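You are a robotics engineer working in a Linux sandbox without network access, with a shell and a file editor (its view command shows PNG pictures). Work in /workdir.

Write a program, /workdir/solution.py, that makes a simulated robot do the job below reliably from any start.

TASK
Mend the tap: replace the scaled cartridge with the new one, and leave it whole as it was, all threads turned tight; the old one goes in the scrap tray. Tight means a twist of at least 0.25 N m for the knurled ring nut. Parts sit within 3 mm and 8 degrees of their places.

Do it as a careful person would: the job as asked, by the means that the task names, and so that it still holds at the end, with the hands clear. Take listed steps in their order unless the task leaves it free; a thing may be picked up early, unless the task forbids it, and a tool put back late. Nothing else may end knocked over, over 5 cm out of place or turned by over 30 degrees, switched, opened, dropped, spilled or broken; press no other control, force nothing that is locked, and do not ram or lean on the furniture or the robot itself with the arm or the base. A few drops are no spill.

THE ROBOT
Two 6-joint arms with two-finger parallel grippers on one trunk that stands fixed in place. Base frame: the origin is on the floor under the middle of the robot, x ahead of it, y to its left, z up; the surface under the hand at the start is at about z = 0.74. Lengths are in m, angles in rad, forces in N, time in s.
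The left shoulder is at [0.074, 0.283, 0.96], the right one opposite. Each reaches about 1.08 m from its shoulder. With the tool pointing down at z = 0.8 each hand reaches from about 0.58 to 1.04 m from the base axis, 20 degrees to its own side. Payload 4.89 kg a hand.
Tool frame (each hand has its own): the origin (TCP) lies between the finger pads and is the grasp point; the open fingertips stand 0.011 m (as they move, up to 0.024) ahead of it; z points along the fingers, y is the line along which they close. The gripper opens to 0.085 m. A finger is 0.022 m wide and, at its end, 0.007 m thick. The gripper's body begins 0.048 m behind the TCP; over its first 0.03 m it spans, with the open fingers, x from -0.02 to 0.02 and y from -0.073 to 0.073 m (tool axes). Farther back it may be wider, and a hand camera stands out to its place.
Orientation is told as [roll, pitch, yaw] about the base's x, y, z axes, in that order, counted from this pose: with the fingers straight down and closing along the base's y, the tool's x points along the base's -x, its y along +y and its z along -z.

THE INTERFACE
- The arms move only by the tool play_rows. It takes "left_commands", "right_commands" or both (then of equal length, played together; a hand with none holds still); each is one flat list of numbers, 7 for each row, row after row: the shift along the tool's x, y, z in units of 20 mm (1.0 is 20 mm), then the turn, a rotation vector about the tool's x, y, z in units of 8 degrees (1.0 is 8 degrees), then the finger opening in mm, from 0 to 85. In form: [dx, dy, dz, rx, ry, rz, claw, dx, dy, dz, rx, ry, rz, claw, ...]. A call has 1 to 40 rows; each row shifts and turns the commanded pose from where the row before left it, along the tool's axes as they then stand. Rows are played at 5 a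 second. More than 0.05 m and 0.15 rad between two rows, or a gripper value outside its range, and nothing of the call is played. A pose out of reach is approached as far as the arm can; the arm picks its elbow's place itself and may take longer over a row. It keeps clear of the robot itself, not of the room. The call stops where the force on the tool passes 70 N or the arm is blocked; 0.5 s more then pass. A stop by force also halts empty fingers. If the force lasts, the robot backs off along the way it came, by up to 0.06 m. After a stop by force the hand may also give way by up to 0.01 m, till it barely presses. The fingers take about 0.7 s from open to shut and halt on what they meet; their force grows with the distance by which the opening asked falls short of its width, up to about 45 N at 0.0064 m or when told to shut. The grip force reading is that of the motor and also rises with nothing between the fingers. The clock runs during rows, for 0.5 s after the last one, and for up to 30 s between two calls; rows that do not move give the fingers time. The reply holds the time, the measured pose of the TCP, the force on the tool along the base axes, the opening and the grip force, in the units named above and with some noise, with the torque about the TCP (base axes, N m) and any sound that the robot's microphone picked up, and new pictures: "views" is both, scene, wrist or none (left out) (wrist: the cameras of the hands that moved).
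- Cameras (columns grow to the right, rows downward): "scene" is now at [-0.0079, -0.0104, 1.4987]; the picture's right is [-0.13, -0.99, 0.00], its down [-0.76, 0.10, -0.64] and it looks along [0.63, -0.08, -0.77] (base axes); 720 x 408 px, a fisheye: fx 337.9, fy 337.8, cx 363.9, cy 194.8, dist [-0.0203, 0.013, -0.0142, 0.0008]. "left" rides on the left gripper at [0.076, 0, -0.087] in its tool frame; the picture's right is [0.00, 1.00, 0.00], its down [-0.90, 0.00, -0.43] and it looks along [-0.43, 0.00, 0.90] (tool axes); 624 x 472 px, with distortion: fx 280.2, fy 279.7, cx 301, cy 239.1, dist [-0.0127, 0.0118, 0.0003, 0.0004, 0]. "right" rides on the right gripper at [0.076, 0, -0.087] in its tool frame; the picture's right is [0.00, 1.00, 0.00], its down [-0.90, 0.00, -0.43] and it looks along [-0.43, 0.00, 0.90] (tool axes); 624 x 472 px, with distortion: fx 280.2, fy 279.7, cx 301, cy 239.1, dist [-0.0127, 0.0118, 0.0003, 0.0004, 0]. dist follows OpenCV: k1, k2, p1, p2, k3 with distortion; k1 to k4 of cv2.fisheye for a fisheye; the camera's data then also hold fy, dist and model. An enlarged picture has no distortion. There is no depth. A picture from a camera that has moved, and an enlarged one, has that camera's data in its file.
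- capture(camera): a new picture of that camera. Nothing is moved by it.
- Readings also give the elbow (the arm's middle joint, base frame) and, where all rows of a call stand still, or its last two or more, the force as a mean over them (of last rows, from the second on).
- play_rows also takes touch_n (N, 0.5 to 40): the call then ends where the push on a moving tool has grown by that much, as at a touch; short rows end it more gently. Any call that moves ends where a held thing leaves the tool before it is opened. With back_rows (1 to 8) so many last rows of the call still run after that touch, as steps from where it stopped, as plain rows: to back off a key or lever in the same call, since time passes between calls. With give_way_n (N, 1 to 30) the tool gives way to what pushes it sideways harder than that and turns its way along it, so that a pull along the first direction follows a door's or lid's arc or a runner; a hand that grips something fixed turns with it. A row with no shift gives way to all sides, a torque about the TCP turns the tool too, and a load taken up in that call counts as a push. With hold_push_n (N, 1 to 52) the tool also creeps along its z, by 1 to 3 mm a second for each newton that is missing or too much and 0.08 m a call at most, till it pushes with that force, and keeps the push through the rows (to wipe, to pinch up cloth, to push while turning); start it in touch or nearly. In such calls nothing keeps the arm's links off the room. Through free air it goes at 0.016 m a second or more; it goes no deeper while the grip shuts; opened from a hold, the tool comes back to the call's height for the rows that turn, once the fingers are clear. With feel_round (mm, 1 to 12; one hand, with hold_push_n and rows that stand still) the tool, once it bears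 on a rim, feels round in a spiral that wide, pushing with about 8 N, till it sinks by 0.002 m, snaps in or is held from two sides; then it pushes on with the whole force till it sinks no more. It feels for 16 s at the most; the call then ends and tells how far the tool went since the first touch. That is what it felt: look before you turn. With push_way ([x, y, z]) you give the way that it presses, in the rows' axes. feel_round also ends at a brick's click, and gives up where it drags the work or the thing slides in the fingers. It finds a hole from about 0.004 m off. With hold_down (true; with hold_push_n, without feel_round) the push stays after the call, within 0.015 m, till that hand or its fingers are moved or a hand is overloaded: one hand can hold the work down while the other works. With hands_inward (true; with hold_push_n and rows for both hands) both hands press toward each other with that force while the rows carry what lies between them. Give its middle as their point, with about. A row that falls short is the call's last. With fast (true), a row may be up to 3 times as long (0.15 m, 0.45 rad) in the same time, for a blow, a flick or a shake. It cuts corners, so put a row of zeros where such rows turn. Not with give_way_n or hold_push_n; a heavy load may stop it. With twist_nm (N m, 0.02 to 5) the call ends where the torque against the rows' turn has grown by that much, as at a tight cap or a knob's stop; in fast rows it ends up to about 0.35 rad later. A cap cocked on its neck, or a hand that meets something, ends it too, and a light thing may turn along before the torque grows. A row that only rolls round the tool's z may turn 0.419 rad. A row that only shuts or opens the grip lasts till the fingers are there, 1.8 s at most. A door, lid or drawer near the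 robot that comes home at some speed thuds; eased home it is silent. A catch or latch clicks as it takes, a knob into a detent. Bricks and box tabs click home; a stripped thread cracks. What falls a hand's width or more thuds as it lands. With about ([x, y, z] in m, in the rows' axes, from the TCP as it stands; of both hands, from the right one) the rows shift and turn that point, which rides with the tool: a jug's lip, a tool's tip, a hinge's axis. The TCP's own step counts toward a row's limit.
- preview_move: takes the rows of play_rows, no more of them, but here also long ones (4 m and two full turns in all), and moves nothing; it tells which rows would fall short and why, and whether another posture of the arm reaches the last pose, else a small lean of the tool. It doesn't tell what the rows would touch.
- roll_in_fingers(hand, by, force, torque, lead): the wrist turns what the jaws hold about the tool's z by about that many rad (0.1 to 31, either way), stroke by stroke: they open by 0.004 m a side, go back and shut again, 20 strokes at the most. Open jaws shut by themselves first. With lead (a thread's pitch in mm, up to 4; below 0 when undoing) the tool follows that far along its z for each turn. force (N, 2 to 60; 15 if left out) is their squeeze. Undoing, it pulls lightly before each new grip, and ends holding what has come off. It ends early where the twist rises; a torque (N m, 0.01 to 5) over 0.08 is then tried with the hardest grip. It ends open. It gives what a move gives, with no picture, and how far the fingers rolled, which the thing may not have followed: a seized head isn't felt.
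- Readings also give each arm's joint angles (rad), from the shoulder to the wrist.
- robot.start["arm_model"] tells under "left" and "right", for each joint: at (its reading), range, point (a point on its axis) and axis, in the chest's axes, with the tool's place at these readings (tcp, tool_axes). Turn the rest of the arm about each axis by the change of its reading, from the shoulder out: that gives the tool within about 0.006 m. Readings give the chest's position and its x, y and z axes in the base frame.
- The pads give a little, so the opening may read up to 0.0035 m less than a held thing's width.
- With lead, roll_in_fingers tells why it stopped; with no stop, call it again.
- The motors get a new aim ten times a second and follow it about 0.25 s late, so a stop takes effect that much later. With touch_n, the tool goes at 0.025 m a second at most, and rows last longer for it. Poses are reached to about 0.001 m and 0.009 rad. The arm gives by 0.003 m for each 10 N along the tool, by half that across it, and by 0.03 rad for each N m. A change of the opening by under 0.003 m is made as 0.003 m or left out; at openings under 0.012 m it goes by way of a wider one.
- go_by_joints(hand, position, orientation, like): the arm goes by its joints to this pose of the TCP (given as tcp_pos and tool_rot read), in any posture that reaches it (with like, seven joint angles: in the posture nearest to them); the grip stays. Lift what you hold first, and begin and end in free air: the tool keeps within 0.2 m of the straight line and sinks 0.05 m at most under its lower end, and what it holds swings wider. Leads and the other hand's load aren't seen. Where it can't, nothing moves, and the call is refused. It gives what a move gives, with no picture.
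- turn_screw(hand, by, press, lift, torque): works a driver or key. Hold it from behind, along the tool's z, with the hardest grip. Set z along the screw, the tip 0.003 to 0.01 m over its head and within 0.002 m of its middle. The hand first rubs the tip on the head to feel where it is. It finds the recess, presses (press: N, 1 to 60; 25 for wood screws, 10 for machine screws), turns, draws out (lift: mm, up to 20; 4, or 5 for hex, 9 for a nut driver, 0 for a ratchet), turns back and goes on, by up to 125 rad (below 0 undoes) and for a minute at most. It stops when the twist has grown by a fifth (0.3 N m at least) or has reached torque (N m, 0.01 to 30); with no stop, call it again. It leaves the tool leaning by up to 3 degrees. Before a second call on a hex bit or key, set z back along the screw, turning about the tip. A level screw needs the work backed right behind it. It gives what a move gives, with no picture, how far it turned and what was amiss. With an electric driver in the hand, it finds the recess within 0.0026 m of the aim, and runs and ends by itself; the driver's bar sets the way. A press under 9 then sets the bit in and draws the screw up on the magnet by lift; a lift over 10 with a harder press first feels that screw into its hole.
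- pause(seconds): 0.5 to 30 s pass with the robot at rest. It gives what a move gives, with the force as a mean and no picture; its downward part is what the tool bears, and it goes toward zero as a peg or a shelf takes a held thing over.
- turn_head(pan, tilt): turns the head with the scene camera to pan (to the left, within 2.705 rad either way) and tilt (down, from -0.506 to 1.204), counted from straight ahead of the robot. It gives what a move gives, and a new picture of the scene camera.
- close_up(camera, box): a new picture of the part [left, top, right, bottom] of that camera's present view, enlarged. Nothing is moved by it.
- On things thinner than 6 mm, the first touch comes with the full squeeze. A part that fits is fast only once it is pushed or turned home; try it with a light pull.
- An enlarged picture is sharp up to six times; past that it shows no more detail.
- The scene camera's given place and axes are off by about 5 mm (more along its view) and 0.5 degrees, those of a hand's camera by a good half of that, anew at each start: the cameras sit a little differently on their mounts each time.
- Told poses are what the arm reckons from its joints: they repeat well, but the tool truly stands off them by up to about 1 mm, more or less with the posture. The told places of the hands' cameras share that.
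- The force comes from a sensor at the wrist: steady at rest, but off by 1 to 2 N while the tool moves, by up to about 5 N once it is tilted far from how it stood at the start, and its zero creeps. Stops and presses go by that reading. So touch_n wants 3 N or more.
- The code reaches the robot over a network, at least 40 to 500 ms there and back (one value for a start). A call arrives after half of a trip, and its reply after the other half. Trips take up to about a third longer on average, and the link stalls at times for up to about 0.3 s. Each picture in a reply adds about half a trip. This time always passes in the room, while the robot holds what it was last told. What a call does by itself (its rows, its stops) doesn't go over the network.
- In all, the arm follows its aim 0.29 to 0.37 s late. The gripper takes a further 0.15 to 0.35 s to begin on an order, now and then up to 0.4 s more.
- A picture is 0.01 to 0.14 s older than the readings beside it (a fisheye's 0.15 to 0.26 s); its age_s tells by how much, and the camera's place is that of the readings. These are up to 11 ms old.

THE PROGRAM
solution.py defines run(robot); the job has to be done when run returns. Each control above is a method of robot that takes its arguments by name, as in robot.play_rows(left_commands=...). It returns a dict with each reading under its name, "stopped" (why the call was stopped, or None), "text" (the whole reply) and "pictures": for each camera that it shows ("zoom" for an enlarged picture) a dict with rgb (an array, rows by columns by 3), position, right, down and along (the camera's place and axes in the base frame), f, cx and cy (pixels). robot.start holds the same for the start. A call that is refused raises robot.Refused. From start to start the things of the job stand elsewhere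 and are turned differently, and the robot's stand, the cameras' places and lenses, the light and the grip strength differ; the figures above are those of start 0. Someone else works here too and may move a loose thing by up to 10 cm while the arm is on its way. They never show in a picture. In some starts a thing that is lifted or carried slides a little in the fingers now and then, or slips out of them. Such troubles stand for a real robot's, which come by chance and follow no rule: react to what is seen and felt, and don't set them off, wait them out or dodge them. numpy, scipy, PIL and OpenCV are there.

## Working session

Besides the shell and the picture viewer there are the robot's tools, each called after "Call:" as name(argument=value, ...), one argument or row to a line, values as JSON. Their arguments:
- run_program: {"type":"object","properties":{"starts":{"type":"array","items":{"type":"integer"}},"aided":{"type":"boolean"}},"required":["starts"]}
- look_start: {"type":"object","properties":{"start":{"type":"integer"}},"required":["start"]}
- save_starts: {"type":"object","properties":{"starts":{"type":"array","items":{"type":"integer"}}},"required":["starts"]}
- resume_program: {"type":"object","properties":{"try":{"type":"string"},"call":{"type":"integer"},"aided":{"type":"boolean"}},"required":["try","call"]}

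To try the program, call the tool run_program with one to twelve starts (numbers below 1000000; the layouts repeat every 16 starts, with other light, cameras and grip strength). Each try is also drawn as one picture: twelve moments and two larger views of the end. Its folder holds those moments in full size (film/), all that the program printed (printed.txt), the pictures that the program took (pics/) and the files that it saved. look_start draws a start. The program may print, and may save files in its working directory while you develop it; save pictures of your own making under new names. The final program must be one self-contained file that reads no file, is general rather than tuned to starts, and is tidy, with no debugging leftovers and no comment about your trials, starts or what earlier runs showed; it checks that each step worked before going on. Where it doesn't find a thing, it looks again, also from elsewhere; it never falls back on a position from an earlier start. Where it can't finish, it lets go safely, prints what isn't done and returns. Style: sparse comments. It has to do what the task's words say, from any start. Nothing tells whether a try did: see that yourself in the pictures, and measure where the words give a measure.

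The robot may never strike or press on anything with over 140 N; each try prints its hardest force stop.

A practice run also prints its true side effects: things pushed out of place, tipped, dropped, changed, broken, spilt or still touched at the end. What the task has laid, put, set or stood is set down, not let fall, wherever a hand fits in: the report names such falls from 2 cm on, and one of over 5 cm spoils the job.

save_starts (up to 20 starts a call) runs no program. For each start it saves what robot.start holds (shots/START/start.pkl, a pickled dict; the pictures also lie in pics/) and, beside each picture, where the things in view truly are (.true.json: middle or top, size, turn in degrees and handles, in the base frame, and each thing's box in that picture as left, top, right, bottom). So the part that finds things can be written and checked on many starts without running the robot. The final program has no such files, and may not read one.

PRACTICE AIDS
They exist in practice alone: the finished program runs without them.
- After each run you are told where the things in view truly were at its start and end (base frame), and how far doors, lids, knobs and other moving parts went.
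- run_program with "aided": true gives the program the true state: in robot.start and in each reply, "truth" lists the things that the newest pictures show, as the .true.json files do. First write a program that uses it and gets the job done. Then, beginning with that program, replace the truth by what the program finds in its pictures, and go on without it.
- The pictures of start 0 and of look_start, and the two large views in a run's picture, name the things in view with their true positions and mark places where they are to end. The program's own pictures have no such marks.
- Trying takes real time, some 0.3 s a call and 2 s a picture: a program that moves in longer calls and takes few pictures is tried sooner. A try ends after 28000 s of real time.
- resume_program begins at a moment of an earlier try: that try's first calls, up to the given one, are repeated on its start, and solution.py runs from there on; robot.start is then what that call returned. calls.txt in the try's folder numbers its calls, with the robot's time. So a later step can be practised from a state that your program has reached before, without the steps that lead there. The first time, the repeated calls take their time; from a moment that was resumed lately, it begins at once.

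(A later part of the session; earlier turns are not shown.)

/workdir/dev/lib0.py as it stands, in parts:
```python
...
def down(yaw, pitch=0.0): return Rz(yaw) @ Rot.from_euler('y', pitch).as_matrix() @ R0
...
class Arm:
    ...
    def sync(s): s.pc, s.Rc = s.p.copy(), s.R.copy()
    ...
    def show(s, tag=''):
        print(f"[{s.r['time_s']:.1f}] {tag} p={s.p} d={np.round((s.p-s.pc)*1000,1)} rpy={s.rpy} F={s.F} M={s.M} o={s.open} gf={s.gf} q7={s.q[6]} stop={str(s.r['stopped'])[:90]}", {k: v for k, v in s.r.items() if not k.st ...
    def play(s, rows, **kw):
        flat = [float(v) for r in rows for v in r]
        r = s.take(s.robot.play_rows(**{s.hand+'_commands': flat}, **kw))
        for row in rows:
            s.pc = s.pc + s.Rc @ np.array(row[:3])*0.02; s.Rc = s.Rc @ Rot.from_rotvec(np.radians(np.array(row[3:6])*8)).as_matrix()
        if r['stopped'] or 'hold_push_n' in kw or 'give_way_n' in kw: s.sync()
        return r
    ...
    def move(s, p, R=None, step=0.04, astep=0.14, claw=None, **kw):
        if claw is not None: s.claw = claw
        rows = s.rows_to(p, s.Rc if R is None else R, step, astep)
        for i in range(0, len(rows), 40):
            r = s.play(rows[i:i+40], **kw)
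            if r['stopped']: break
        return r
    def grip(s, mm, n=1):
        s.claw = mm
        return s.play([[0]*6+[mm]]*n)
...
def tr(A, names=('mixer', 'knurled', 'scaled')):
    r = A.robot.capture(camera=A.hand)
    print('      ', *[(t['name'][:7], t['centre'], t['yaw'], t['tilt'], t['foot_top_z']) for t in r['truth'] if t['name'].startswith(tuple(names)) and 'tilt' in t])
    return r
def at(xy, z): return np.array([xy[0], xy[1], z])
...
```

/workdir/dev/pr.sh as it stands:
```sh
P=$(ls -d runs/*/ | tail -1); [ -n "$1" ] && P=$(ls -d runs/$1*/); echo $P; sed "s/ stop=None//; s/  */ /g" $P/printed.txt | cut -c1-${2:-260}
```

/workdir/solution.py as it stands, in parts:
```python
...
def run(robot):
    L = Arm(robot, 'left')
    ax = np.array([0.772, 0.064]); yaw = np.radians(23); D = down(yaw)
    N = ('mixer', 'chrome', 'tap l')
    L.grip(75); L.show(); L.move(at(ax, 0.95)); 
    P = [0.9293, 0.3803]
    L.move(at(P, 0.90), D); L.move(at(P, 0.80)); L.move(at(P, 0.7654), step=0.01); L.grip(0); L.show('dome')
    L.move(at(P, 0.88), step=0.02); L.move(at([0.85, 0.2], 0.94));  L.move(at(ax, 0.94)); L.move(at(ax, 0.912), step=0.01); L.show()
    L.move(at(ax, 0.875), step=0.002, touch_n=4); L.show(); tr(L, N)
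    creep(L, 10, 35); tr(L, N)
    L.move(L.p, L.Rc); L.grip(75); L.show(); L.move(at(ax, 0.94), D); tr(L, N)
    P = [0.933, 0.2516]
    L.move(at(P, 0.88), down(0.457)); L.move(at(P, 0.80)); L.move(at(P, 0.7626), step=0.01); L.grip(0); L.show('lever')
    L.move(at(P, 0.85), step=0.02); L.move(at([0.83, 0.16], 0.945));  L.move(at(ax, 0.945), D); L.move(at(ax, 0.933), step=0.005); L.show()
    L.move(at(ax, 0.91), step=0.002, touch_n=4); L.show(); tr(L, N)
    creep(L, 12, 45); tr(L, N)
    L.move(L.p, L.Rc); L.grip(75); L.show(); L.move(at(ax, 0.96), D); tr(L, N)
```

```bash
cd /workdir; sh dev/pr.sh | sed 's/gf=[0-9.]* q7=[-0-9.]*//; s/rpy=[^]]*]//'; P=$(ls -d runs/*/ | tail -1); tail -1 $P/calls.txt
```

```text
runs/011_start0/
[373.4] p=[0.7718 0.0643 0.8815] d=[-0.1 0.1 1.1]  F=[ 0.3 -0.1 1.3] M=[0.04 0.05 0. ] o=0.0752  
[383.8] dome p=[0.921 0.3841 0.7652] d=[-8.3 3.8 -0.2]  F=[ 0.5 -0.7 4.7] M=[0.12 0.02 0. ] o=0.0551  
[390.5] p=[0.772 0.0641 0.9129] d=[0. 0.1 0.9]  F=[-0.2 -0.2 2. ] M=[ 0.03 -0.01 0.01] o=0.0551  
[392.6] p=[0.7723 0.0639 0.9051] d=[0. 0. 0.]  F=[ 0.2 -0.3 1.8] M=[0.06 0.02 0. ] o=0.0551  stop=stopped in row 8 (left hand): the force on the tool changed by as much as was asked; the c 
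 ('mixer t', [0.793, 0.073, 0.802], 114.0, 0, [0.74, 0.865]) ('chrome ', [0.778, 0.066, 0.899], 114.0, 0, [0.88, 0.917]) ('tap lev', [0.961, 0.266, 0.756], 116.0, 0, [0.74, 0.772])
[393.8] push p=[0.7723 0.0639 0.9051] d=[0. 0. 2.]  F=[-1. 0.8 6.6] M=[0.04 0.06 0. ] o=0.0551  
[394.9] push p=[0.7724 0.0639 0.9051] d=[0.1 0. 4. ]  F=[-1.6 1.3 10.2] M=[-0.07 0.06 -0.02] o=0.0551  
[396.1] push p=[0.7725 0.0639 0.9051] d=[0.2 0. 6. ]  F=[-3. 2.6 14.2] M=[0.07 0.12 0. ] o=0.0551  
[397.2] push p=[0.7728 0.0639 0.9051] d=[0.5 0. 8. ]  F=[-2.6 2. 17.1] M=[0.31 0.25 0.02] o=0.0551  
[398.3] push p=[0.7729 0.064 0.9051] d=[ 0.6 0.2 10. ]  F=[-1. 2. 20.9] M=[-0.35 -0.05 -0.01] o=0.0551  
[399.5] push p=[0.7729 0.064 0.9051] d=[ 0.6 0.2 12. ]  F=[-1. 2.6 24.5] M=[-0.5 -0.03 -0.02] o=0.0551  
[400.6] push p=[0.773 0.064 0.905] d=[ 0.7 0.2 13.9]  F=[ 0.3 1. 26.1] M=[ 0.44 0.33 -0.02] o=0.0551  
[401.8] push p=[0.7732 0.064 0.9048] d=[ 0.9 0.2 15.7]  F=[-1.3 0. 32. ] M=[0.1 0.15 0.03] o=0.0551  
[402.9] push p=[0.7735 0.0642 0.9043] d=[ 1.2 0.4 17.2]  F=[ 0.7 -0.3 30.2] M=[ 0.54 0.34 -0.01] o=0.0551  
[404.0] push p=[0.774 0.0642 0.9034] d=[ 1.7 0.4 18.3]  F=[-1. 3.6 35. ] M=[0.25 0.3 0. ] o=0.0551  
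 ('mixer t', [0.793, 0.073, 0.802], 114.0, 0, [0.74, 0.865]) ('chrome ', [0.78, 0.067, 0.898], 114.0, 5, [0.876, 0.919]) ('tap lev', [0.961, 0.266, 0.756], 116.0, 0, [0.74, 0.772])
[406.4] p=[0.7741 0.0644 0.903 ] d=[ 0.1 0.2 -0.4]  F=[ 0. -0.6 1.6] M=[ 0.08 0.01 -0.01] o=0.0752  
 ('mixer t', [0.793, 0.073, 0.802], 114.0, 0, [0.74, 0.865]) ('chrome ', [0.787, 0.07, 0.888], 115.0, 40, [0.856, 0.92]) ('tap lev', [0.961, 0.266, 0.756], 116.0, 0, [0.74, 0.772])
[414.6] lever p=[0.9334 0.2523 0.7629] d=[0.4 0.7 0.3]  F=[0.9 0.7 2.5] M=[-0.09 0.15 0.01] o=0.0475  
[421.7] p=[0.7716 0.0648 0.9375] d=[-0.4 0.8 4.5]  F=[-1.9 -0.1 10.9] M=[ 0.14 -0.05 0.03] o=0.0475  
[422.9] p=[0.7715 0.0647 0.9375] d=[0. 0. 0.]  F=[-0.1 -0.3 3.3] M=[0.08 0.06 0.02] o=0.0475  stop=stopped in row 3 (left hand): the force on the tool changed by as much as was asked; the c 
 ('mixer t', [0.793, 0.073, 0.802], 114.0, 0, [0.74, 0.865]) ('chrome ', [0.787, 0.07, 0.888], 114.0, 40, [0.856, 0.92]) ('tap lev', [0.8, 0.077, 0.931], 113.0, 0, [0.915, 0.947])
[424.1] push p=[0.7715 0.0648 0.9375] d=[-0. 0.1 2. ]  F=[ 0.3 -0.1 5.8] M=[0.08 0.06 0.02] o=0.0475  
[425.3] push p=[0.7714 0.0647 0.9374] d=[-0.1 -0. 3.9]  F=[-0.7 -0.1 9.3] M=[0.1 0.02 0.01] o=0.0475  
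[426.4] push p=[0.7714 0.0645 0.9372] d=[-0.1 -0.2 5.7]  F=[-1.5 0.1 12.8] M=[0.13 0.01 0.03] o=0.0475  
[427.5] push p=[0.7715 0.0643 0.9372] d=[-0. -0.4 7.7]  F=[-4.7 0.5 16.9] M=[0.18 0.05 0.05] o=0.0475  
[428.6] push p=[0.7715 0.0641 0.9372] d=[-0. -0.6 9.7]  F=[-3.4 0.5 19.8] M=[ 0.2 -0.02 0.04] o=0.0475  
[429.7] push p=[0.7713 0.0641 0.9369] d=[-0.2 -0.6 11.4]  F=[-6.1 -0.7 22.1] M=[0.16 0.05 0.03] o=0.0475  
[430.9] push p=[0.7702 0.0634 0.9355] d=[-1.3 -1.3 12. ]  F=[-9.7 -1.3 24.4] M=[0.21 0.01 0.05] o=0.0475  
[432.0] push p=[0.7703 0.0632 0.9354] d=[-1.2 -1.5 13.9]  F=[-8.6 -0.9 27.4] M=[0.24 0. 0.05] o=0.0475  
[433.1] push p=[0.7703 0.063 0.9352] d=[-1.2 -1.7 15.7]  F=[-9.2 -2.8 28.9] M=[ 0.2 -0.01 0.05] o=0.0475  
[434.2] push p=[0.7703 0.0628 0.9347] d=[-1.3 -1.9 17.2]  F=[-9.9 -2.6 32.7] M=[0.15 0.03 0.05] o=0.0475  
[435.3] push p=[0.7704 0.0627 0.9347] d=[-1.2 -2. 19.2]  F=[-10.3 -1.8 36.5] M=[0.2 0.08 0.07] o=0.0475  
[436.4] push p=[0.7704 0.0626 0.9344] d=[-1.2 -2.1 20.9]  F=[-10.7 -1.6 39.7] M=[0.2 0.15 0.06] o=0.0475  
 ('mixer t', [0.793, 0.073, 0.802], 114.0, 0, [0.74, 0.865]) ('chrome ', [0.787, 0.07, 0.887], 113.0, 40, [0.855, 0.919]) ('tap lev', [0.799, 0.075, 0.934], 113.0, 10, [0.908, 0.959])
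[438.8] p=[0.7709 0.0625 0.934 ] d=[ 0.5 -0.1 -0.4]  F=[ 0.6 -0.7 1.1] M=[0.09 0.09 0.02] o=0.0752  
 ('mixer t', [0.793, 0.073, 0.802], 114.0, 0, [0.74, 0.865]) ('chrome ', [0.787, 0.07, 0.888], 113.0, 40, [0.856, 0.92]) ('tap lev', [0.799, 0.075, 0.934], 113.0, 9, [0.909, 0.959])
292 439.8 s capture
```

```bash
cd /workdir; sed -i 's/L.move(at(P, 0.90), D); L.move(at(P, 0.80))/L.move(at([0.85,0.2], 0.94), D); L.move(at(P, 0.85), D); L.move(at(P, 0.80))/; s/L.move(at(P, 0.88), step=0.02)/L.move(at(P, 0.85), step=0.02)/; s/L.move(at(P, 0.88), down(0.457))/L.move(at([0.83, 0.16], 0.94)); L.move(at(P, 0.84), down(0.457))/' solution.py
```

```text
(no output)
```

Call:
resume_program(
  try="010_start0",
  call=238,
  aided=true,
)

```text
start 0: the program ran to its end; ended at 441 s after 56 calls; force stops 0; side effects: none; picture: runs/012_start0/film.png
truly, at the start (base frame, m): mixer tap middle [0.794, 0.075, 0.802], turned 116.0 degrees; new cartridge middle [0.794, 0.323, 0.776], turned 74.0 degrees; chrome dome middle [0.773, 0.065, 0.871], turned 116.0 degrees; tap lever middle [0.802, 0.079, 0.906], turned 116.0 degrees; tap scrap top [0.671, -0.234, 0.744], turned 95.0 degrees; small teal t-shirt middle [0.497, -0.121, 0.777], its own corners (two of the hem, then the upper outer ends) [[0.427, -0.122, 0.742], [0.481, -0.123, 0.741], [0.524, -0.216, 0.741], [0.437, -0.04, 0.745]], the middle of its top edge [0.588, -0.128, 0.741], 20% lying open; leaflet middle [0.511, 0.208, 0.873], turned 92.0 degrees; scrap tray middle [0.671, -0.234, 0.754], turned 95.0 degrees; white spares dish middle [0.793, 0.323, 0.746], turned 74.0 degrees
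truly, at the end (base frame, m): mixer tap middle [0.793, 0.073, 0.802], turned 114.0 degrees; new cartridge middle [0.774, 0.064, 0.872], turned 113.0 degrees; knurled ring nut middle [0.772, 0.064, 0.867], turned -62.0 degrees; chrome dome middle [0.787, 0.071, 0.888], turned 114.0 degrees; tap lever middle [0.803, 0.245, 0.757], turned 82.0 degrees; scaled cartridge middle [0.742, -0.08, 0.772], turned 115.0 degrees; tap scrap top [0.671, -0.234, 0.744], turned 95.0 degrees; small teal t-shirt middle [0.497, -0.121, 0.777], its own corners (two of the hem, then the upper outer ends) [[0.427, -0.122, 0.742], [0.481, -0.123, 0.741], [0.524, -0.216, 0.741], [0.437, -0.04, 0.745]], the middle of its top edge [0.588, -0.128, 0.741], 20% lying open; leaflet middle [0.513, 0.208, 0.873], turned 91.0 degrees; white spares dish middle [0.793, 0.323, 0.746], turned 74.0 degrees; scrap tray middle [0.671, -0.234, 0.754], turned 95.0 degrees
, [0.801, 0.076, 0.931], 113.0, 0, [0.915, 0.947])
[425.1] push p=[0.7715 0.0631 0.9382] d=[0.3 0.3 2.1] rpy=[-0.002 -0.003  0.402] F=[-1.3 -0.9  6.1] M=[-0.07 -0.04 -0.01] o=0.0475 gf=44.8 q7=0.696 stop=None 
[426.2] push p=[0.7715 0.0629 0.9381] d=[0.3 0.1 4. ] rpy=[-0.002 -0.005  0.402] F=[-1.8 -0.1  9.3] M=[-0.01 -0.07  0.01] o=0.0475 gf=44.6 q7=0.698 stop=None 
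[427.3] push p=[0.7714 0.0628 0.938 ] d=[0.1 0.  5.9] rpy=[-0.004 -0.007  0.401] F=[-2.9 -1.1 13.2] M=[-0.05 -0.09  0.  ] o=0.0475 gf=44.0 q7=0.698 stop=None 
[428.4] push p=[0.7714 0.0627 0.9379] d=[ 0.1 -0.1  7.8] rpy=[-0.002 -0.007  0.401] F=[-5.9 -1.  17. ] M=[ 0.01 -0.04  0.01] o=0.0475 gf=44.7 q7=0.698 stop=None 
[429.6] push p=[0.7712 0.0626 0.9378] d=[-0.1 -0.2  9.7] rpy=[-0.003 -0.01   0.402] F=[-4.4 -1.1 20.2] M=[ 0.03 -0.13  0.01] o=0.0475 gf=44.9 q7=0.698 stop=None 
[430.7] push p=[0.7713 0.0624 0.9377] d=[-0.  -0.4 11.6] rpy=[-0.002 -0.01   0.402] F=[-7.2 -0.5 23.9] M=[ 0.05 -0.09  0.03] o=0.0475 gf=44.7 q7=0.7 stop=None 
[431.8] push p=[0.7702 0.0621 0.9362] d=[-1.1 -0.7 12.1] rpy=[-0.003 -0.01   0.402] F=[-8.4 -3.  25.3] M=[0.1  0.05 0.03] o=0.0475 gf=44.7 q7=0.7 stop=None 
[432.9] push p=[0.7702 0.0619 0.9359] d=[-1.2 -0.9 13.8] rpy=[-0.002 -0.009  0.402] F=[-10.3  -2.3  28.5] M=[0.14 0.11 0.05] o=0.0475 gf=44.2 q7=0.7 stop=None 
[434.1] push p=[0.7703 0.0619 0.9358] d=[-1.1 -0.9 15.7] rpy=[-0.002 -0.009  0.402] F=[-10.9  -1.7  32.5] M=[0.17 0.16 0.05] o=0.0475 gf=44.3 q7=0.702 stop=None 
[435.2] push p=[0.7699 0.0618 0.9355] d=[-1.5 -1.  17.4] rpy=[-0.002 -0.012  0.402] F=[-9.5 -1.9 35.6] M=[0.17 0.14 0.03] o=0.0475 gf=44.4 q7=0.7 stop=None 
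[436.3] push p=[0.77   0.0618 0.9354] d=[-1.4 -1.  19.3] rpy=[-0.002 -0.01   0.402] F=[-11.9  -1.2  37.7] M=[0.17 0.18 0.03] o=0.0475 gf=44.8 q7=0.7 stop=None 
[437.4] push p=[0.7703 0.0619 0.9339] d=[-1.1 -0.9 19.8] rpy=[ 0.    -0.009  0.402] F=[-11.9  -1.1  39.1] M=[0.23 0.21 0.03] o=0.0475 gf=45.4 q7=0.7 stop=None 
       ('mixer t', [0.793, 0.073, 0.802], 114.0, 0, [0.74, 0.865]) ('chrome ', [0.787, 0.07, 0.887], 113.0, 40, [0.855, 0.919]) ('tap lev', [0.799, 0.074, 0.933], 114.0, 9, [0.908, 0.959])
[440.0]  p=[0.7708 0.0631 0.9336] d=[ 0.5  1.2 -0.3] rpy=[ 0.    -0.001  0.401] F=[ 0.5 -0.1  1.5] M=[0.02 0.09 0.  ] o=0.0752 gf=0.0 q7=0.698 stop=None 
       ('mixer t', [0.793, 0.073, 0.802], 114.0, 0, [0.74, 0.865]) ('chrome ', [0.787, 0.071, 0.888], 114.0, 40, [0.856, 0.92]) ('tap lev', [0.803, 0.245, 0.757], 82.0, 154, [0.73, 0.784])
```

```bash
cd /workdir; sh dev/pr.sh | sed 's/gf=[0-9.]* q7=[-0-9.]*//; s/rpy=[^]]*]//'; P=$(ls -d runs/*/ | tail -1); tail -1 $P/calls.txt
```

```text
runs/012_start0/
[373.4] p=[0.7721 0.0643 0.8814] d=[0. 0.2 1.2]  F=[ 0.3 -0.1 1.3] M=[0.04 0.05 0. ] o=0.0752  
[385.5] dome p=[0.9202 0.3841 0.7658] d=[-9.1 3.8 0.4]  F=[ 0.7 -0.5 1.9] M=[0.09 0.1 0.01] o=0.0554  
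[392.0] p=[0.7719 0.0645 0.9139] d=[-0.1 0.5 1.9]  F=[ 0.2 -0.3 1.6] M=[0.04 0.03 0.01] o=0.0554  
[394.0] p=[0.772 0.0643 0.9055] d=[0. 0. 0.]  F=[ 0.3 -0.3 2.2] M=[0.05 0.06 0. ] o=0.0554  stop=stopped in row 7 (left hand): the force on the tool changed by as much as was asked; the c 
 ('mixer t', [0.793, 0.073, 0.802], 114.0, 0, [0.74, 0.865]) ('chrome ', [0.778, 0.067, 0.898], 115.0, 0, [0.88, 0.917]) ('tap lev', [0.961, 0.266, 0.756], 116.0, 0, [0.74, 0.772])
[395.3] push p=[0.772 0.0642 0.9055] d=[ 0. -0.1 2. ]  F=[-0.4 0.2 5.6] M=[-0.01 0.06 -0.01] o=0.0554  
[396.4] push p=[0.772 0.0642 0.9055] d=[ 0. -0.1 4. ]  F=[-0.9 1.1 9.9] M=[0.22 0.2 0.02] o=0.0554  
[397.5] push p=[0.7722 0.0642 0.9055] d=[ 0.2 -0.1 6. ]  F=[-1.5 1.5 13.8] M=[-0.18 0.09 -0.04] o=0.0554  
[398.6] push p=[0.7724 0.0642 0.9055] d=[ 0.4 -0.1 8. ]  F=[-3.5 2.7 18.1] M=[0.16 0.17 0.01] o=0.0554  
[399.7] push p=[0.7725 0.0642 0.9055] d=[ 0.5 -0. 10. ]  F=[ 0.4 1.1 21. ] M=[-0.13 0.06 -0.01] o=0.0554  
[400.9] push p=[0.7723 0.0642 0.9057] d=[ 0.3 -0. 12.2]  F=[ 1.4 -1.8 22.3] M=[0.36 0.28 0.01] o=0.0554  
[402.0] push p=[0.7724 0.0642 0.9056] d=[ 0.4 -0. 14.1]  F=[ 1.4 -2.2 25.1] M=[0.5 0.33 0. ] o=0.0554  
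[403.1] push p=[0.7727 0.0643 0.9052] d=[ 0.7 0.1 15.7]  F=[-2.4 3. 31.5] M=[0.33 0.35 0.07] o=0.0554  
[404.2] push p=[0.7734 0.0644 0.9046] d=[ 1.4 0.2 17.1]  F=[ 0.7 -0.1 30.3] M=[ 0.14 0.2 -0.04] o=0.0551  
[405.3] push p=[0.7737 0.0648 0.9038] d=[ 1.7 0.6 18.3]  F=[ 0.6 3.6 33.8] M=[-0.04 0.15 0.05] o=0.0551  
 ('mixer t', [0.793, 0.073, 0.802], 114.0, 0, [0.74, 0.865]) ('chrome ', [0.78, 0.068, 0.897], 115.0, 6, [0.876, 0.919]) ('tap lev', [0.961, 0.266, 0.756], 116.0, 0, [0.74, 0.772])
[407.7] p=[0.7738 0.0649 0.9035] d=[ 0.1 0.1 -0.3]  F=[ 0.7 -0.1 1.1] M=[0.01 0.09 0.01] o=0.0752  
 ('mixer t', [0.793, 0.073, 0.802], 114.0, 0, [0.74, 0.865]) ('chrome ', [0.787, 0.071, 0.888], 115.0, 40, [0.856, 0.92]) ('tap lev', [0.961, 0.266, 0.756], 116.0, 0, [0.74, 0.772])
[416.4] lever p=[0.9327 0.2514 0.7631] d=[-0.3 -0.2 0.5]  F=[-0.3 -0.2 2.1] M=[0.04 0.04 0.01] o=0.0475  
[422.7] p=[0.7715 0.0628 0.9381] d=[-0.5 -1.2 5.1]  F=[-2. 0.7 11.1] M=[ 0.04 -0.02 0.03] o=0.0475  
[423.9] p=[0.7712 0.0628 0.9381] d=[0. 0. 0.]  F=[-0.4 0. 2.7] M=[-0.04 0.01 0.02] o=0.0475  stop=stopped in row 3 (left hand): the force on the tool changed by as much as was asked; the c 
 ('mixer t', [0.793, 0.073, 0.802], 114.0, 0, [0.74, 0.865]) ('chrome ', [0.787, 0.07, 0.888], 114.0, 40, [0.856, 0.92]) ('tap lev', [0.801, 0.076, 0.931], 113.0, 0, [0.915, 0.947])
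[425.1] push p=[0.7715 0.0631 0.9382] d=[0.3 0.3 2.1]  F=[-1.3 -0.9 6.1] M=[-0.07 -0.04 -0.01] o=0.0475  
[426.2] push p=[0.7715 0.0629 0.9381] d=[0.3 0.1 4. ]  F=[-1.8 -0.1 9.3] M=[-0.01 -0.07 0.01] o=0.0475  
[427.3] push p=[0.7714 0.0628 0.938 ] d=[0.1 0. 5.9]  F=[-2.9 -1.1 13.2] M=[-0.05 -0.09 0. ] o=0.0475  
[428.4] push p=[0.7714 0.0627 0.9379] d=[ 0.1 -0.1 7.8]  F=[-5.9 -1. 17. ] M=[ 0.01 -0.04 0.01] o=0.0475  
[429.6] push p=[0.7712 0.0626 0.9378] d=[-0.1 -0.2 9.7]  F=[-4.4 -1.1 20.2] M=[ 0.03 -0.13 0.01] o=0.0475  
[430.7] push p=[0.7713 0.0624 0.9377] d=[-0. -0.4 11.6]  F=[-7.2 -0.5 23.9] M=[ 0.05 -0.09 0.03] o=0.0475  
[431.8] push p=[0.7702 0.0621 0.9362] d=[-1.1 -0.7 12.1]  F=[-8.4 -3. 25.3] M=[0.1 0.05 0.03] o=0.0475  
[432.9] push p=[0.7702 0.0619 0.9359] d=[-1.2 -0.9 13.8]  F=[-10.3 -2.3 28.5] M=[0.14 0.11 0.05] o=0.0475  
[434.1] push p=[0.7703 0.0619 0.9358] d=[-1.1 -0.9 15.7]  F=[-10.9 -1.7 32.5] M=[0.17 0.16 0.05] o=0.0475  
[435.2] push p=[0.7699 0.0618 0.9355] d=[-1.5 -1. 17.4]  F=[-9.5 -1.9 35.6] M=[0.17 0.14 0.03] o=0.0475  
[436.3] push p=[0.77 0.0618 0.9354] d=[-1.4 -1. 19.3]  F=[-11.9 -1.2 37.7] M=[0.17 0.18 0.03] o=0.0475  
[437.4] push p=[0.7703 0.0619 0.9339] d=[-1.1 -0.9 19.8]  F=[-11.9 -1.1 39.1] M=[0.23 0.21 0.03] o=0.0475  
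 ('mixer t', [0.793, 0.073, 0.802], 114.0, 0, [0.74, 0.865]) ('chrome ', [0.787, 0.07, 0.887], 113.0, 40, [0.855, 0.919]) ('tap lev', [0.799, 0.074, 0.933], 114.0, 9, [0.908, 0.959])
[440.0] p=[0.7708 0.0631 0.9336] d=[ 0.5 1.2 -0.3]  F=[ 0.5 -0.1 1.5] M=[0.02 0.09 0. ] o=0.0752  
 ('mixer t', [0.793, 0.073, 0.802], 114.0, 0, [0.74, 0.865]) ('chrome ', [0.787, 0.071, 0.888], 114.0, 40, [0.856, 0.92]) ('tap lev', [0.803, 0.245, 0.757], 82.0, 154, [0.73, 0.784])
294 441.0 s capture
```

```bash
cd /workdir; sed -i 's/L.grip(75); L.show(); L.move(at(ax, 0.95));/L.grip(75); L.show(); L.sync(); L.move(at(ax, 0.95));/; s/L.move(at(P, 0.80));/L.move(at(P, 0.80)); L.sync(); L.move(at(P, 0.80), D);/; s/L.move(at(ax, 0.912), step/L.sync(); L.move(at(ax, 0.912), D, step/; s/L.move(at(ax, 0.933), step/L.sync(); L.move(at(ax, 0.933), down(0.349), step/' solution.py
```

```text
(no output)
```

Call:
resume_program(
  try="010_start0",
  call=238,
  aided=true,
)

```text
start 0: the program ran to its end; ended at 448 s after 57 calls; force stops 0; side effects: none; picture: runs/013_start0/film.png
truly, at the start (base frame, m): mixer tap middle [0.794, 0.075, 0.802], turned 116.0 degrees; new cartridge middle [0.794, 0.323, 0.776], turned 74.0 degrees; chrome dome middle [0.773, 0.065, 0.871], turned 116.0 degrees; tap lever middle [0.802, 0.079, 0.906], turned 116.0 degrees; tap scrap top [0.671, -0.234, 0.744], turned 95.0 degrees; small teal t-shirt middle [0.497, -0.121, 0.777], its own corners (two of the hem, then the upper outer ends) [[0.427, -0.122, 0.742], [0.481, -0.123, 0.741], [0.524, -0.216, 0.741], [0.437, -0.04, 0.745]], the middle of its top edge [0.588, -0.128, 0.741], 20% lying open; leaflet middle [0.511, 0.208, 0.873], turned 92.0 degrees; scrap tray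 middle [0.671, -0.234, 0.754], turned 95.0 degrees; white spares dish middle [0.793, 0.323, 0.746], turned 74.0 degrees
truly, at the end (base frame, m): mixer tap middle [0.793, 0.073, 0.802], turned 114.0 degrees; new cartridge middle [0.774, 0.064, 0.872], turned 113.0 degrees; knurled ring nut middle [0.772, 0.064, 0.867], turned -62.0 degrees; chrome dome middle [0.772, 0.064, 0.871], turned 116.0 degrees; tap lever middle [0.801, 0.076, 0.906], turned 113.0 degrees; scaled cartridge middle [0.742, -0.08, 0.772], turned 115.0 degrees; tap scrap top [0.671, -0.234, 0.744], turned 95.0 degrees; small teal t-shirt middle [0.497, -0.121, 0.777], its own corners (two of the hem, then the upper outer ends) [[0.427, -0.122, 0.742], [0.481, -0.123, 0.741], [0.524, -0.216, 0.741], [0.437, -0.04, 0.745]], the middle of its top edge [0.588, -0.128, 0.741], 20% lying open; leaflet middle [0.513, 0.208, 0.873], turned 91.0 degrees; white spares dish middle [0.793, 0.323, 0.746], turned 74.0 degrees; scrap tray middle [0.671, -0.234, 0.754], turned 95.0 degrees
, [0.801, 0.076, 0.908], 113.0, 0, [0.892, 0.924])
[431.9] push p=[0.7721 0.0636 0.9137] d=[-0.1  0.   1.9] rpy=[0.    0.002 0.346] F=[ 1.1 -0.5  5.4] M=[0.11 0.26 0.02] o=0.0475 gf=44.0 q7=0.641 stop=None 
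[433.0] push p=[0.7722 0.0635 0.9137] d=[ 0.  -0.1  3.9] rpy=[-0.002  0.     0.346] F=[0.3 0.  9.3] M=[0.09 0.27 0.02] o=0.0475 gf=43.9 q7=0.641 stop=None 
[434.1] push p=[0.7722 0.0635 0.9136] d=[ 0.  -0.1  5.8] rpy=[-0.002  0.     0.346] F=[-0.7  0.2 12.8] M=[0.12 0.27 0.02] o=0.0475 gf=44.1 q7=0.641 stop=None 
[435.2] push p=[0.7722 0.0634 0.9136] d=[ 0.  -0.2  7.8] rpy=[-0.002  0.     0.346] F=[-0.9  0.7 14.6] M=[0.1  0.3  0.02] o=0.0475 gf=44.2 q7=0.641 stop=None 
[436.3] push p=[0.7722 0.0634 0.9136] d=[ 0.  -0.2  9.8] rpy=[-0.002 -0.002  0.346] F=[-1.5  1.  18.5] M=[0.1  0.35 0.02] o=0.0475 gf=43.8 q7=0.641 stop=None 
[437.5] push p=[0.7723 0.0634 0.9135] d=[ 0.1 -0.2 11.7] rpy=[-0.002 -0.002  0.346] F=[-2.5  1.2 22. ] M=[0.14 0.34 0.03] o=0.0475 gf=44.3 q7=0.641 stop=None 
[438.6] push p=[0.7723 0.0634 0.9134] d=[ 0.1 -0.2 13.6] rpy=[-0.003 -0.004  0.345] F=[-3.8  1.7 25.6] M=[0.12 0.3  0.03] o=0.0475 gf=43.8 q7=0.641 stop=None 
[439.7] push p=[0.7718 0.0634 0.9126] d=[-0.4 -0.2 14.8] rpy=[-0.002 -0.004  0.345] F=[-3.9  1.7 27.8] M=[0.19 0.39 0.02] o=0.0475 gf=44.5 q7=0.641 stop=None {'heard': 'snap'}
[440.8] push p=[0.7718 0.0634 0.9126] d=[-0.4 -0.2 16.8] rpy=[-0.002 -0.007  0.346] F=[-5.2  1.9 31.3] M=[0.21 0.36 0.03] o=0.0475 gf=44.1 q7=0.642 stop=None 
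[441.9] push p=[0.7718 0.0634 0.9125] d=[-0.4 -0.2 18.7] rpy=[-0.002 -0.009  0.348] F=[-6.   2.1 35.1] M=[0.23 0.35 0.05] o=0.0475 gf=44.1 q7=0.642 stop=None 
[443.0] push p=[0.7717 0.0634 0.9125] d=[-0.5 -0.2 20.7] rpy=[-0.004 -0.012  0.347] F=[-7.2  2.5 38.2] M=[0.23 0.26 0.06] o=0.0475 gf=43.7 q7=0.642 stop=None 
[444.2] push p=[0.7719 0.0634 0.9115] d=[-0.3 -0.2 21.7] rpy=[-0.004 -0.016  0.349] F=[-7.6  2.5 39.8] M=[0.28 0.2  0.13] o=0.0475 gf=44.6 q7=0.646 stop=None 
       ('mixer t', [0.793, 0.073, 0.802], 114.0, 0, [0.74, 0.865]) ('chrome ', [0.772, 0.064, 0.871], 116.0, 0, [0.852, 0.889]) ('tap lev', [0.801, 0.076, 0.906], 113.0, 0, [0.89, 0.922])
[446.5]  p=[0.772  0.0634 0.9114] d=[ 0.1  0.  -0.1] rpy=[ 0.002 -0.005  0.349] F=[ 0.6 -0.5  1.8] M=[0.09 0.09 0.01] o=0.0756 gf=0.0 q7=0.646 stop=None 
       ('mixer t', [0.793, 0.073, 0.802], 114.0, 0, [0.74, 0.865]) ('chrome ', [0.772, 0.064, 0.871], 116.0, 0, [0.852, 0.889]) ('tap lev', [0.801, 0.076, 0.906], 113.0, 0, [0.89, 0.922])
```

```bash
cd /workdir; sh dev/pr.sh | sed 's/gf=[0-9.]* q7=[-0-9.]*//; s/rpy=[^]]*]//'; P=$(ls -d runs/*/ | tail -1); tail -1 $P/calls.txt
```

```text
runs/013_start0/
[373.4] p=[0.7721 0.0643 0.8814] d=[0. 0.2 1.2]  F=[ 0.3 -0.1 1.3] M=[0.04 0.05 0. ] o=0.0752  
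[386.4] dome p=[0.9292 0.3806 0.765 ] d=[-0.1 0.3 -0.4]  F=[ 1. -0.3 3.6] M=[0.08 0.1 0.01] o=0.0554  
[392.9] p=[0.7715 0.0639 0.9126] d=[-0.5 -0.1 0.6]  F=[-0.1 0.5 1.9] M=[-0.06 0. 0.01] o=0.0554  
[397.4] p=[0.7722 0.0636 0.8782] d=[ 0.2 -0.4 3.2]  F=[-0.4 0.4 5.1] M=[0.01 0.04 0.01] o=0.0554  
 ('mixer t', [0.793, 0.073, 0.802], 114.0, 0, [0.74, 0.865]) ('chrome ', [0.772, 0.063, 0.872], 116.0, 0, [0.853, 0.891]) ('tap lev', [0.961, 0.266, 0.756], 116.0, 0, [0.74, 0.772])
[398.7] push p=[0.7723 0.0636 0.8781] d=[ 0.3 -0.4 5.1]  F=[-1.2 0.5 8.7] M=[0.04 0.04 0.01] o=0.0554  
[399.8] push p=[0.7722 0.0636 0.878 ] d=[ 0.2 -0.4 7. ]  F=[ 0.1 0.6 12.7] M=[0.01 0.06 0.01] o=0.0554  
[400.9] push p=[0.7721 0.0636 0.8779] d=[ 0.1 -0.4 8.9]  F=[-0.1 0.7 16. ] M=[0.03 0.05 0.02] o=0.0554  
[402.0] push p=[0.7723 0.0635 0.8778] d=[ 0.3 -0.5 10.8]  F=[-0.5 0.9 19.5] M=[ 0.03 -0.02 0.01] o=0.0554  
[403.1] push p=[0.7721 0.064 0.8773] d=[ 0.1 0. 12.3]  F=[-0.8 0.9 21. ] M=[0.19 0.12 0.04] o=0.0554  {'heard': 'snap'}
[404.4] push p=[0.7721 0.064 0.8773] d=[ 0.1 0. 14.3]  F=[-1.8 0.7 25.8] M=[0.21 0.17 0.06] o=0.0554  
[405.6] push p=[0.7721 0.064 0.8773] d=[ 0.1 0. 16.3]  F=[-2. 1. 29.] M=[0.22 0.25 0.06] o=0.0554  
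[406.7] push p=[0.7721 0.064 0.8773] d=[ 0.1 0. 18.3]  F=[-2.7 1.8 33. ] M=[0.18 0.27 0.07] o=0.0554  
[407.8] push p=[0.7721 0.064 0.8773] d=[ 0.1 0. 20.3]  F=[-4. 2.1 37.1] M=[0.2 0.28 0.07] o=0.0554  
 ('mixer t', [0.793, 0.073, 0.802], 114.0, 0, [0.74, 0.865]) ('chrome ', [0.772, 0.064, 0.871], 116.0, 0, [0.852, 0.889]) ('tap lev', [0.961, 0.266, 0.756], 116.0, 0, [0.74, 0.772])
[410.6] p=[0.7721 0.064 0.8773] d=[0. 0. 0.]  F=[-0.3 -0.6 2.1] M=[ 0.08 -0.04 0.02] o=0.0756  
 ('mixer t', [0.793, 0.073, 0.802], 114.0, 0, [0.74, 0.865]) ('chrome ', [0.772, 0.064, 0.871], 116.0, 0, [0.852, 0.889]) ('tap lev', [0.961, 0.266, 0.756], 116.0, 0, [0.74, 0.772])
[420.4] lever p=[0.9328 0.2516 0.7622] d=[-0.2 0. -0.4]  F=[ 0.1 -0.1 1.5] M=[-0.01 0.05 0. ] o=0.0475  
[427.5] p=[0.7721 0.0638 0.9326] d=[ 0.1 -0.2 -0.4]  F=[ 0.6 -0.7 1.6] M=[0.09 0.1 0.02] o=0.0475  
[430.6] p=[0.7722 0.0636 0.9138] d=[0. 0. 0.]  F=[ 1.4 -0.5 2.2] M=[0.08 0.23 0.02] o=0.0475  stop=stopped in row 12 (left hand): the force on the tool changed by as much as was asked; the 
 ('mixer t', [0.793, 0.073, 0.802], 114.0, 0, [0.74, 0.865]) ('chrome ', [0.772, 0.064, 0.871], 116.0, 0, [0.852, 0.889]) ('tap lev', [0.801, 0.076, 0.908], 113.0, 0, [0.892, 0.924])
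[431.9] push p=[0.7721 0.0636 0.9137] d=[-0.1 0. 1.9]  F=[ 1.1 -0.5 5.4] M=[0.11 0.26 0.02] o=0.0475  
[433.0] push p=[0.7722 0.0635 0.9137] d=[ 0. -0.1 3.9]  F=[0.3 0. 9.3] M=[0.09 0.27 0.02] o=0.0475  
[434.1] push p=[0.7722 0.0635 0.9136] d=[ 0. -0.1 5.8]  F=[-0.7 0.2 12.8] M=[0.12 0.27 0.02] o=0.0475  
[435.2] push p=[0.7722 0.0634 0.9136] d=[ 0. -0.2 7.8]  F=[-0.9 0.7 14.6] M=[0.1 0.3 0.02] o=0.0475  
[436.3] push p=[0.7722 0.0634 0.9136] d=[ 0. -0.2 9.8]  F=[-1.5 1. 18.5] M=[0.1 0.35 0.02] o=0.0475  
[437.5] push p=[0.7723 0.0634 0.9135] d=[ 0.1 -0.2 11.7]  F=[-2.5 1.2 22. ] M=[0.14 0.34 0.03] o=0.0475  
[438.6] push p=[0.7723 0.0634 0.9134] d=[ 0.1 -0.2 13.6]  F=[-3.8 1.7 25.6] M=[0.12 0.3 0.03] o=0.0475  
[439.7] push p=[0.7718 0.0634 0.9126] d=[-0.4 -0.2 14.8]  F=[-3.9 1.7 27.8] M=[0.19 0.39 0.02] o=0.0475  {'heard': 'snap'}
[440.8] push p=[0.7718 0.0634 0.9126] d=[-0.4 -0.2 16.8]  F=[-5.2 1.9 31.3] M=[0.21 0.36 0.03] o=0.0475  
[441.9] push p=[0.7718 0.0634 0.9125] d=[-0.4 -0.2 18.7]  F=[-6. 2.1 35.1] M=[0.23 0.35 0.05] o=0.0475  
[443.0] push p=[0.7717 0.0634 0.9125] d=[-0.5 -0.2 20.7]  F=[-7.2 2.5 38.2] M=[0.23 0.26 0.06] o=0.0475  
[444.2] push p=[0.7719 0.0634 0.9115] d=[-0.3 -0.2 21.7]  F=[-7.6 2.5 39.8] M=[0.28 0.2 0.13] o=0.0475  
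 ('mixer t', [0.793, 0.073, 0.802], 114.0, 0, [0.74, 0.865]) ('chrome ', [0.772, 0.064, 0.871], 116.0, 0, [0.852, 0.889]) ('tap lev', [0.801, 0.076, 0.906], 113.0, 0, [0.89, 0.922])
[446.5] p=[0.772 0.0634 0.9114] d=[ 0.1 0. -0.1]  F=[ 0.6 -0.5 1.8] M=[0.09 0.09 0.01] o=0.0756  
 ('mixer t', [0.793, 0.073, 0.802], 114.0, 0, [0.74, 0.865]) ('chrome ', [0.772, 0.064, 0.871], 116.0, 0, [0.852, 0.889]) ('tap lev', [0.801, 0.076, 0.906], 113.0, 0, [0.89, 0.922])
295 447.7 s capture
```

```bash
cd /workdir; grep -o "the torque grew.*" runs/010_start0/printed.txt | head -1; python3 - <<'EOF'
s=open('dev/lib0.py').read()
s=s.replace("        if r['stopped'] or 'hold_push_n' in kw or 'give_way_n' in kw: s.sync()","""        if r['stopped'] and 'as was asked' in r['stopped']: s.pc[2] = s.p[2]
        elif r['stopped'] or 'hold_push_n' in kw or 'give_way_n' in kw: s.sync()
        if r['stopped'] and 'as was asked' not in r['stopped']: print('STOP', r['stopped'])
        if 'heard' in r: print('HEARD', r['time_s'], r['heard'])""")
s=s.replace("    def grip(s, mm","""    def go(s, p, R=None, **kw):
        R = s.Rc if R is None else R
        r = s.move(p, R, **kw)
        if not r['stopped'] and (np.linalg.norm(s.p - p) > 0.001 or Rot.from_matrix(s.R.T @ R).magnitude() > 0.015):
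            s.sync(); r = s.move(p, R)
        return r
    def grip(s, mm""")
open('dev/lib0.py','w').write(s)
EOF
cat > dev/aided1.py <<'EOF'
T = 0.74
class Lost(Exception): pass
def u(a): return np.array([np.cos(a), np.sin(a)])
def run(robot):
    L = Arm(robot, 'left'); H = Arm(robot, 'right'); L.claw = H.claw = 85
    W = {}
    def upd(r, tag=''):
        for t in r['truth']:
            if 'tilt' not in t: continue
            o = W.get(t['name'])
            if o is None or np.linalg.norm(np.subtract(o['centre'], t['centre'])) > 0.0015 or abs(o['yaw']-t['yaw']) > 1.5 or abs(o['tilt']-t['tilt']) > 1:
                print('      T', tag, t['name'], t['centre'], t['yaw'], t['tilt'], t['foot_top_z'])
            W[t['name']] = t
    def see(A, tag=''): upd(robot.capture(camera=A.hand), tag)
    def pose(n):
        t = W[n]; a = np.radians(t['yaw'] - 90)
        off = {'mixer tap': 0.023, 'tap lever': 0.0315, 'new cartridge': 0.0016, 'scaled cartridge': 0.0016}.get(n, 0)
        return np.array(t['centre'][:2]) - off*u(a), a
    def inhand(A, n, tag):
        see(A, tag); xy, a = pose(n)
        print('   INHAND', tag, n, np.round(A.R.T @ (at(xy, W[n]['foot_top_z'][0]) - A.p)*1000, 1), 'yaw', round(np.degrees(a - A.rpy[2])), 'tilt', W[n]['tilt'], 'o', A.open, A.gf)
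        if A.open < 0.02: raise Lost
    def carry(A, p, R=None, **kw):
        r = A.go(p, R, **kw)
        if r['stopped'] or A.open < 0.02: A.show('carry'); raise Lost
    upd(robot.start); upd(robot.turn_head(pan=0, tilt=0.8))
    ax, yaw = pose('mixer tap')
    L.go(at(ax - [0.08, -0.03], 1.09) if False else at([0.72, 0.2], 1.1), down(0)); L.go(at(ax, 0.945), down(yaw)); see(L, 'arrive')
    ax, yaw = pose('mixer tap'); D = down(yaw); L.go(at(ax, 0.945), D)
    spots = []
    def spot(lever=False):
        best = None
        for x in np.arange(0.6, 0.95, 0.01):
            for y in np.arange(-0.2, 0.48, 0.01):
                q = np.array([x, y])
                if np.hypot(x-0.06, y-0.42) > 0.84 or x < W['leaflet']['centre'][0] + 0.27: continue
                ok = True
                for qq in ([q, q + 0.06*u(yaw)] if lever else [q]):
                    for o, d in [(ax, 0.165), (pose('white spares dish')[0], 0.13), (pose('scrap tray')[0], 0.15)] + [(s_, 0.095) for s_ in spots]:
                        ok &= np.linalg.norm(qq - o) > d
                c = np.linalg.norm(q - ax)
                if ok and (best is None or c < best[0]): best = c, q
        spots.append(best[1])
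        if lever: spots.append(best[1] + 0.06*u(yaw))
        return best[1]
    def pull(A, n):
        z0 = A.p[2]; f0 = A.F[2]; peak = 0
        for i in range(22):
            A.play([[0, 0, -0.05, 0, 0, 0, 0]]); peak = max(peak, f0 - A.F[2])
            if A.p[2] > z0 + 0.003 and f0 - A.F[2] < 4: break
        A.show('pulled'); print('PULL', n, round(peak, 1), 'grip', A.gf)
    def put(A, P, z, n):
        carry(A, at(P, 0.94)); carry(A, at(P, z+0.02), step=0.03); inhand(A, n, 'at table')
        A.move(at(P, z-0.01), step=0.003, touch_n=4); A.show('down'); A.grip(75); A.move(at(P, 0.94))
    try:
        phi = min(np.radians(-105), yaw - np.radians(70)); Rh = down(phi + np.pi, -np.radians(35))
        tip = at(ax + 0.05*u(phi), 0.765)
        H.go(at(ax + 0.25*u(phi), 1.0), down(phi + np.pi), claw=0); H.go(tip - 0.1*Rh[:, 2], Rh); H.go(tip - 0.024*Rh[:, 2] + [0, 0, 0.02]); H.show()
        H.move(H.pc - [0, 0, 0.04], step=0.004, touch_n=6); H.show('base')
        H.move(H.pc - [0, 0, 0.008], step=0.004); H.show('hold'); robot.capture(camera='scene')
        park = {}
        for n, seat, g in (('tap lever', 0.89, 0.0232), ('chrome dome', 0.852, 0.0253)):
            L.go(at(ax, 0.94), D, claw=72); see(L, 'before'); L.go(at(ax, seat+g), D, step=0.01); L.grip(0); L.show(n)
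            pull(L, n); carry(L, at(ax, 0.94), D, step=0.01); inhand(L, n, 'lifted')
            park[n] = spot(n == 'tap lever'); put(L, park[n], T+g, n)
        H.sync(); H.go(tip - 0.15*Rh[:, 2]); H.go([0.55, -0.35, 1.05], down(0), claw=70)
        n = 'knurled ring nut'
        L.go(at(ax, 0.94), D); see(L, 'before'); ax, yaw = pose('mixer tap'); D = down(yaw)
        mid = L.rpy[2] - L.q[6]; y0 = yaw + np.round((mid - 2.618 - yaw)/0.5236)*0.5236
        L.go(at(ax, 0.879), D, step=0.01, claw=62)
        k = int(np.ceil(abs(y0 - yaw)/0.4)); L.play([[0, 0, 0, 0, 0, -np.degrees(y0-yaw)/8/k, 62]]*k)
        for st in range(6):
            L.grip(0); L.show('nut'); f0 = L.F[2]; z0 = L.pc[2]
            if st == 0:
                for i in range(4): L.play([[0, 0, 0, 0, 0, -0.15, 0]]); L.show('break')
            L.play([[0, 0, -0.15, 0, 0, 0, 0]] + [[0, 0, -0.1*300/360/13, 0, 0, -300/8/13, 0]]*13); L.show('turned')
            if f0 - L.F[2] < 4: break
            L.move(at(ax, z0+0.00167)); L.grip(62); L.play([[0, 0, 0, 0, 0, 300/8/13, 62]]*13)
        carry(L, at(ax, 0.94), step=0.01); inhand(L, n, 'lifted'); carry(L, at(ax, 0.94), down(yaw+1)); carry(L, at(ax, 0.94), D)
        park[n] = spot(); put(L, park[n], T+0.0245, n)
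        n = 'scaled cartridge'
        L.go(at(ax, 0.94), D, claw=55); see(L, 'before'); L.go(at(ax, 0.8905), D, step=0.01); L.grip(0); L.show(n)
        pull(L, n); carry(L, at(ax, 0.94), D, step=0.01); inhand(L, n, 'lifted')
        carry(L, at(ax + [-0.05, -0.13], 0.92)); inhand(L, n, 'carried')
        P = ax + [-0.1, -0.15]; carry(L, at(P, 0.92)); L.move(at(P, 0.78), step=0.005, touch_n=4); L.grip(60); L.go(at(P, 0.94))
        for n, seat, g in (('new cartridge', 0.84, 0.051), ('knurled ring nut', 0.8605, 0.0245), ('chrome dome', 0.852, 0.0253), ('tap lever', 0.89, 0.0232)):
            P, a = pose(n)
            if n[0] in 'kc': a = yaw
            L.go(at(P, 0.94), down(a), claw=78); L.go(at(P, 0.84)); see(L, 'before')
            P, a = pose(n); z = W[n]['foot_top_z'][0] + g
            if n[0] in 'kc': a = yaw
            L.go(at(P, 0.84), down(a)); L.go(at(P, z), step=0.015); see(L, 'at grip'); L.grip(0); L.show(n)
            carry(L, at(P, 0.94), step=0.03); inhand(L, n, 'lifted'); carry(L, at(ax, 0.94), D)
            if n[0] == 'k': carry(L, at(ax, 0.94), down(yaw+1)); carry(L, at(ax, 0.94), down(mid+2.618))
            inhand(L, n, 'over tap')
            ax, yaw = pose('mixer tap'); q = ax + L.p[:2] - pose(n)[0]
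            if np.linalg.norm(q-ax) < 0.0015: q = ax
            L.go(at(q, 0.94)); L.move(at(q, seat+g-0.004), step=0.003, touch_n=4); L.show('touch'); print('TOUCH', n, round((L.p[2]-seat-g)*1000, 1))
            if L.p[2] > seat+g+0.011: raise Lost
            if n[0] == 'k':
                L.play([[0, 0, 0.1, 0, 0, 0, 0]]*2)
                for st in range(6):
                    r = L.play([[0, 0, 0.1*300/360/13, 0, 0, 300/8/13, 0]]*13, twist_nm=0.3); L.show('screwed')
                    if r['stopped']: break
                    L.grip(62); L.pc[2] = L.p[2]; L.play([[0, 0, 0, 0, 0, -300/8/13, 62]]*13); L.grip(0)
            else:
                for i in range(14):
                    r = L.play([[0, 0, 0.1, 0, 0, 0, 0]])
                    if 'heard' in r or L.F[2] > (25 if n[0] == 'n' else 50): break
                L.show('pushed'); print('PUSH', n, L.F[2], round((L.p[2]-seat-g)*1000, 1), r.get('heard'))
            L.move(at(L.pc, L.p[2])); L.grip(75); L.sync(); L.go(at(ax, 0.94)); L.go(at(ax, 0.94), down(yaw-1) if n[0] == 'k' else D); see(L, 'fitted')
        print('ALL DONE')
    except Lost:
        print('LOST', n); robot.pause(seconds=3); see(L, 'lost'); upd(robot.capture(camera='scene'), 'lost')
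EOF
cat dev/lib0.py dev/aided1.py > solution.py
```

```text
the torque grew by the amount asked; the commanded pose is n 
```

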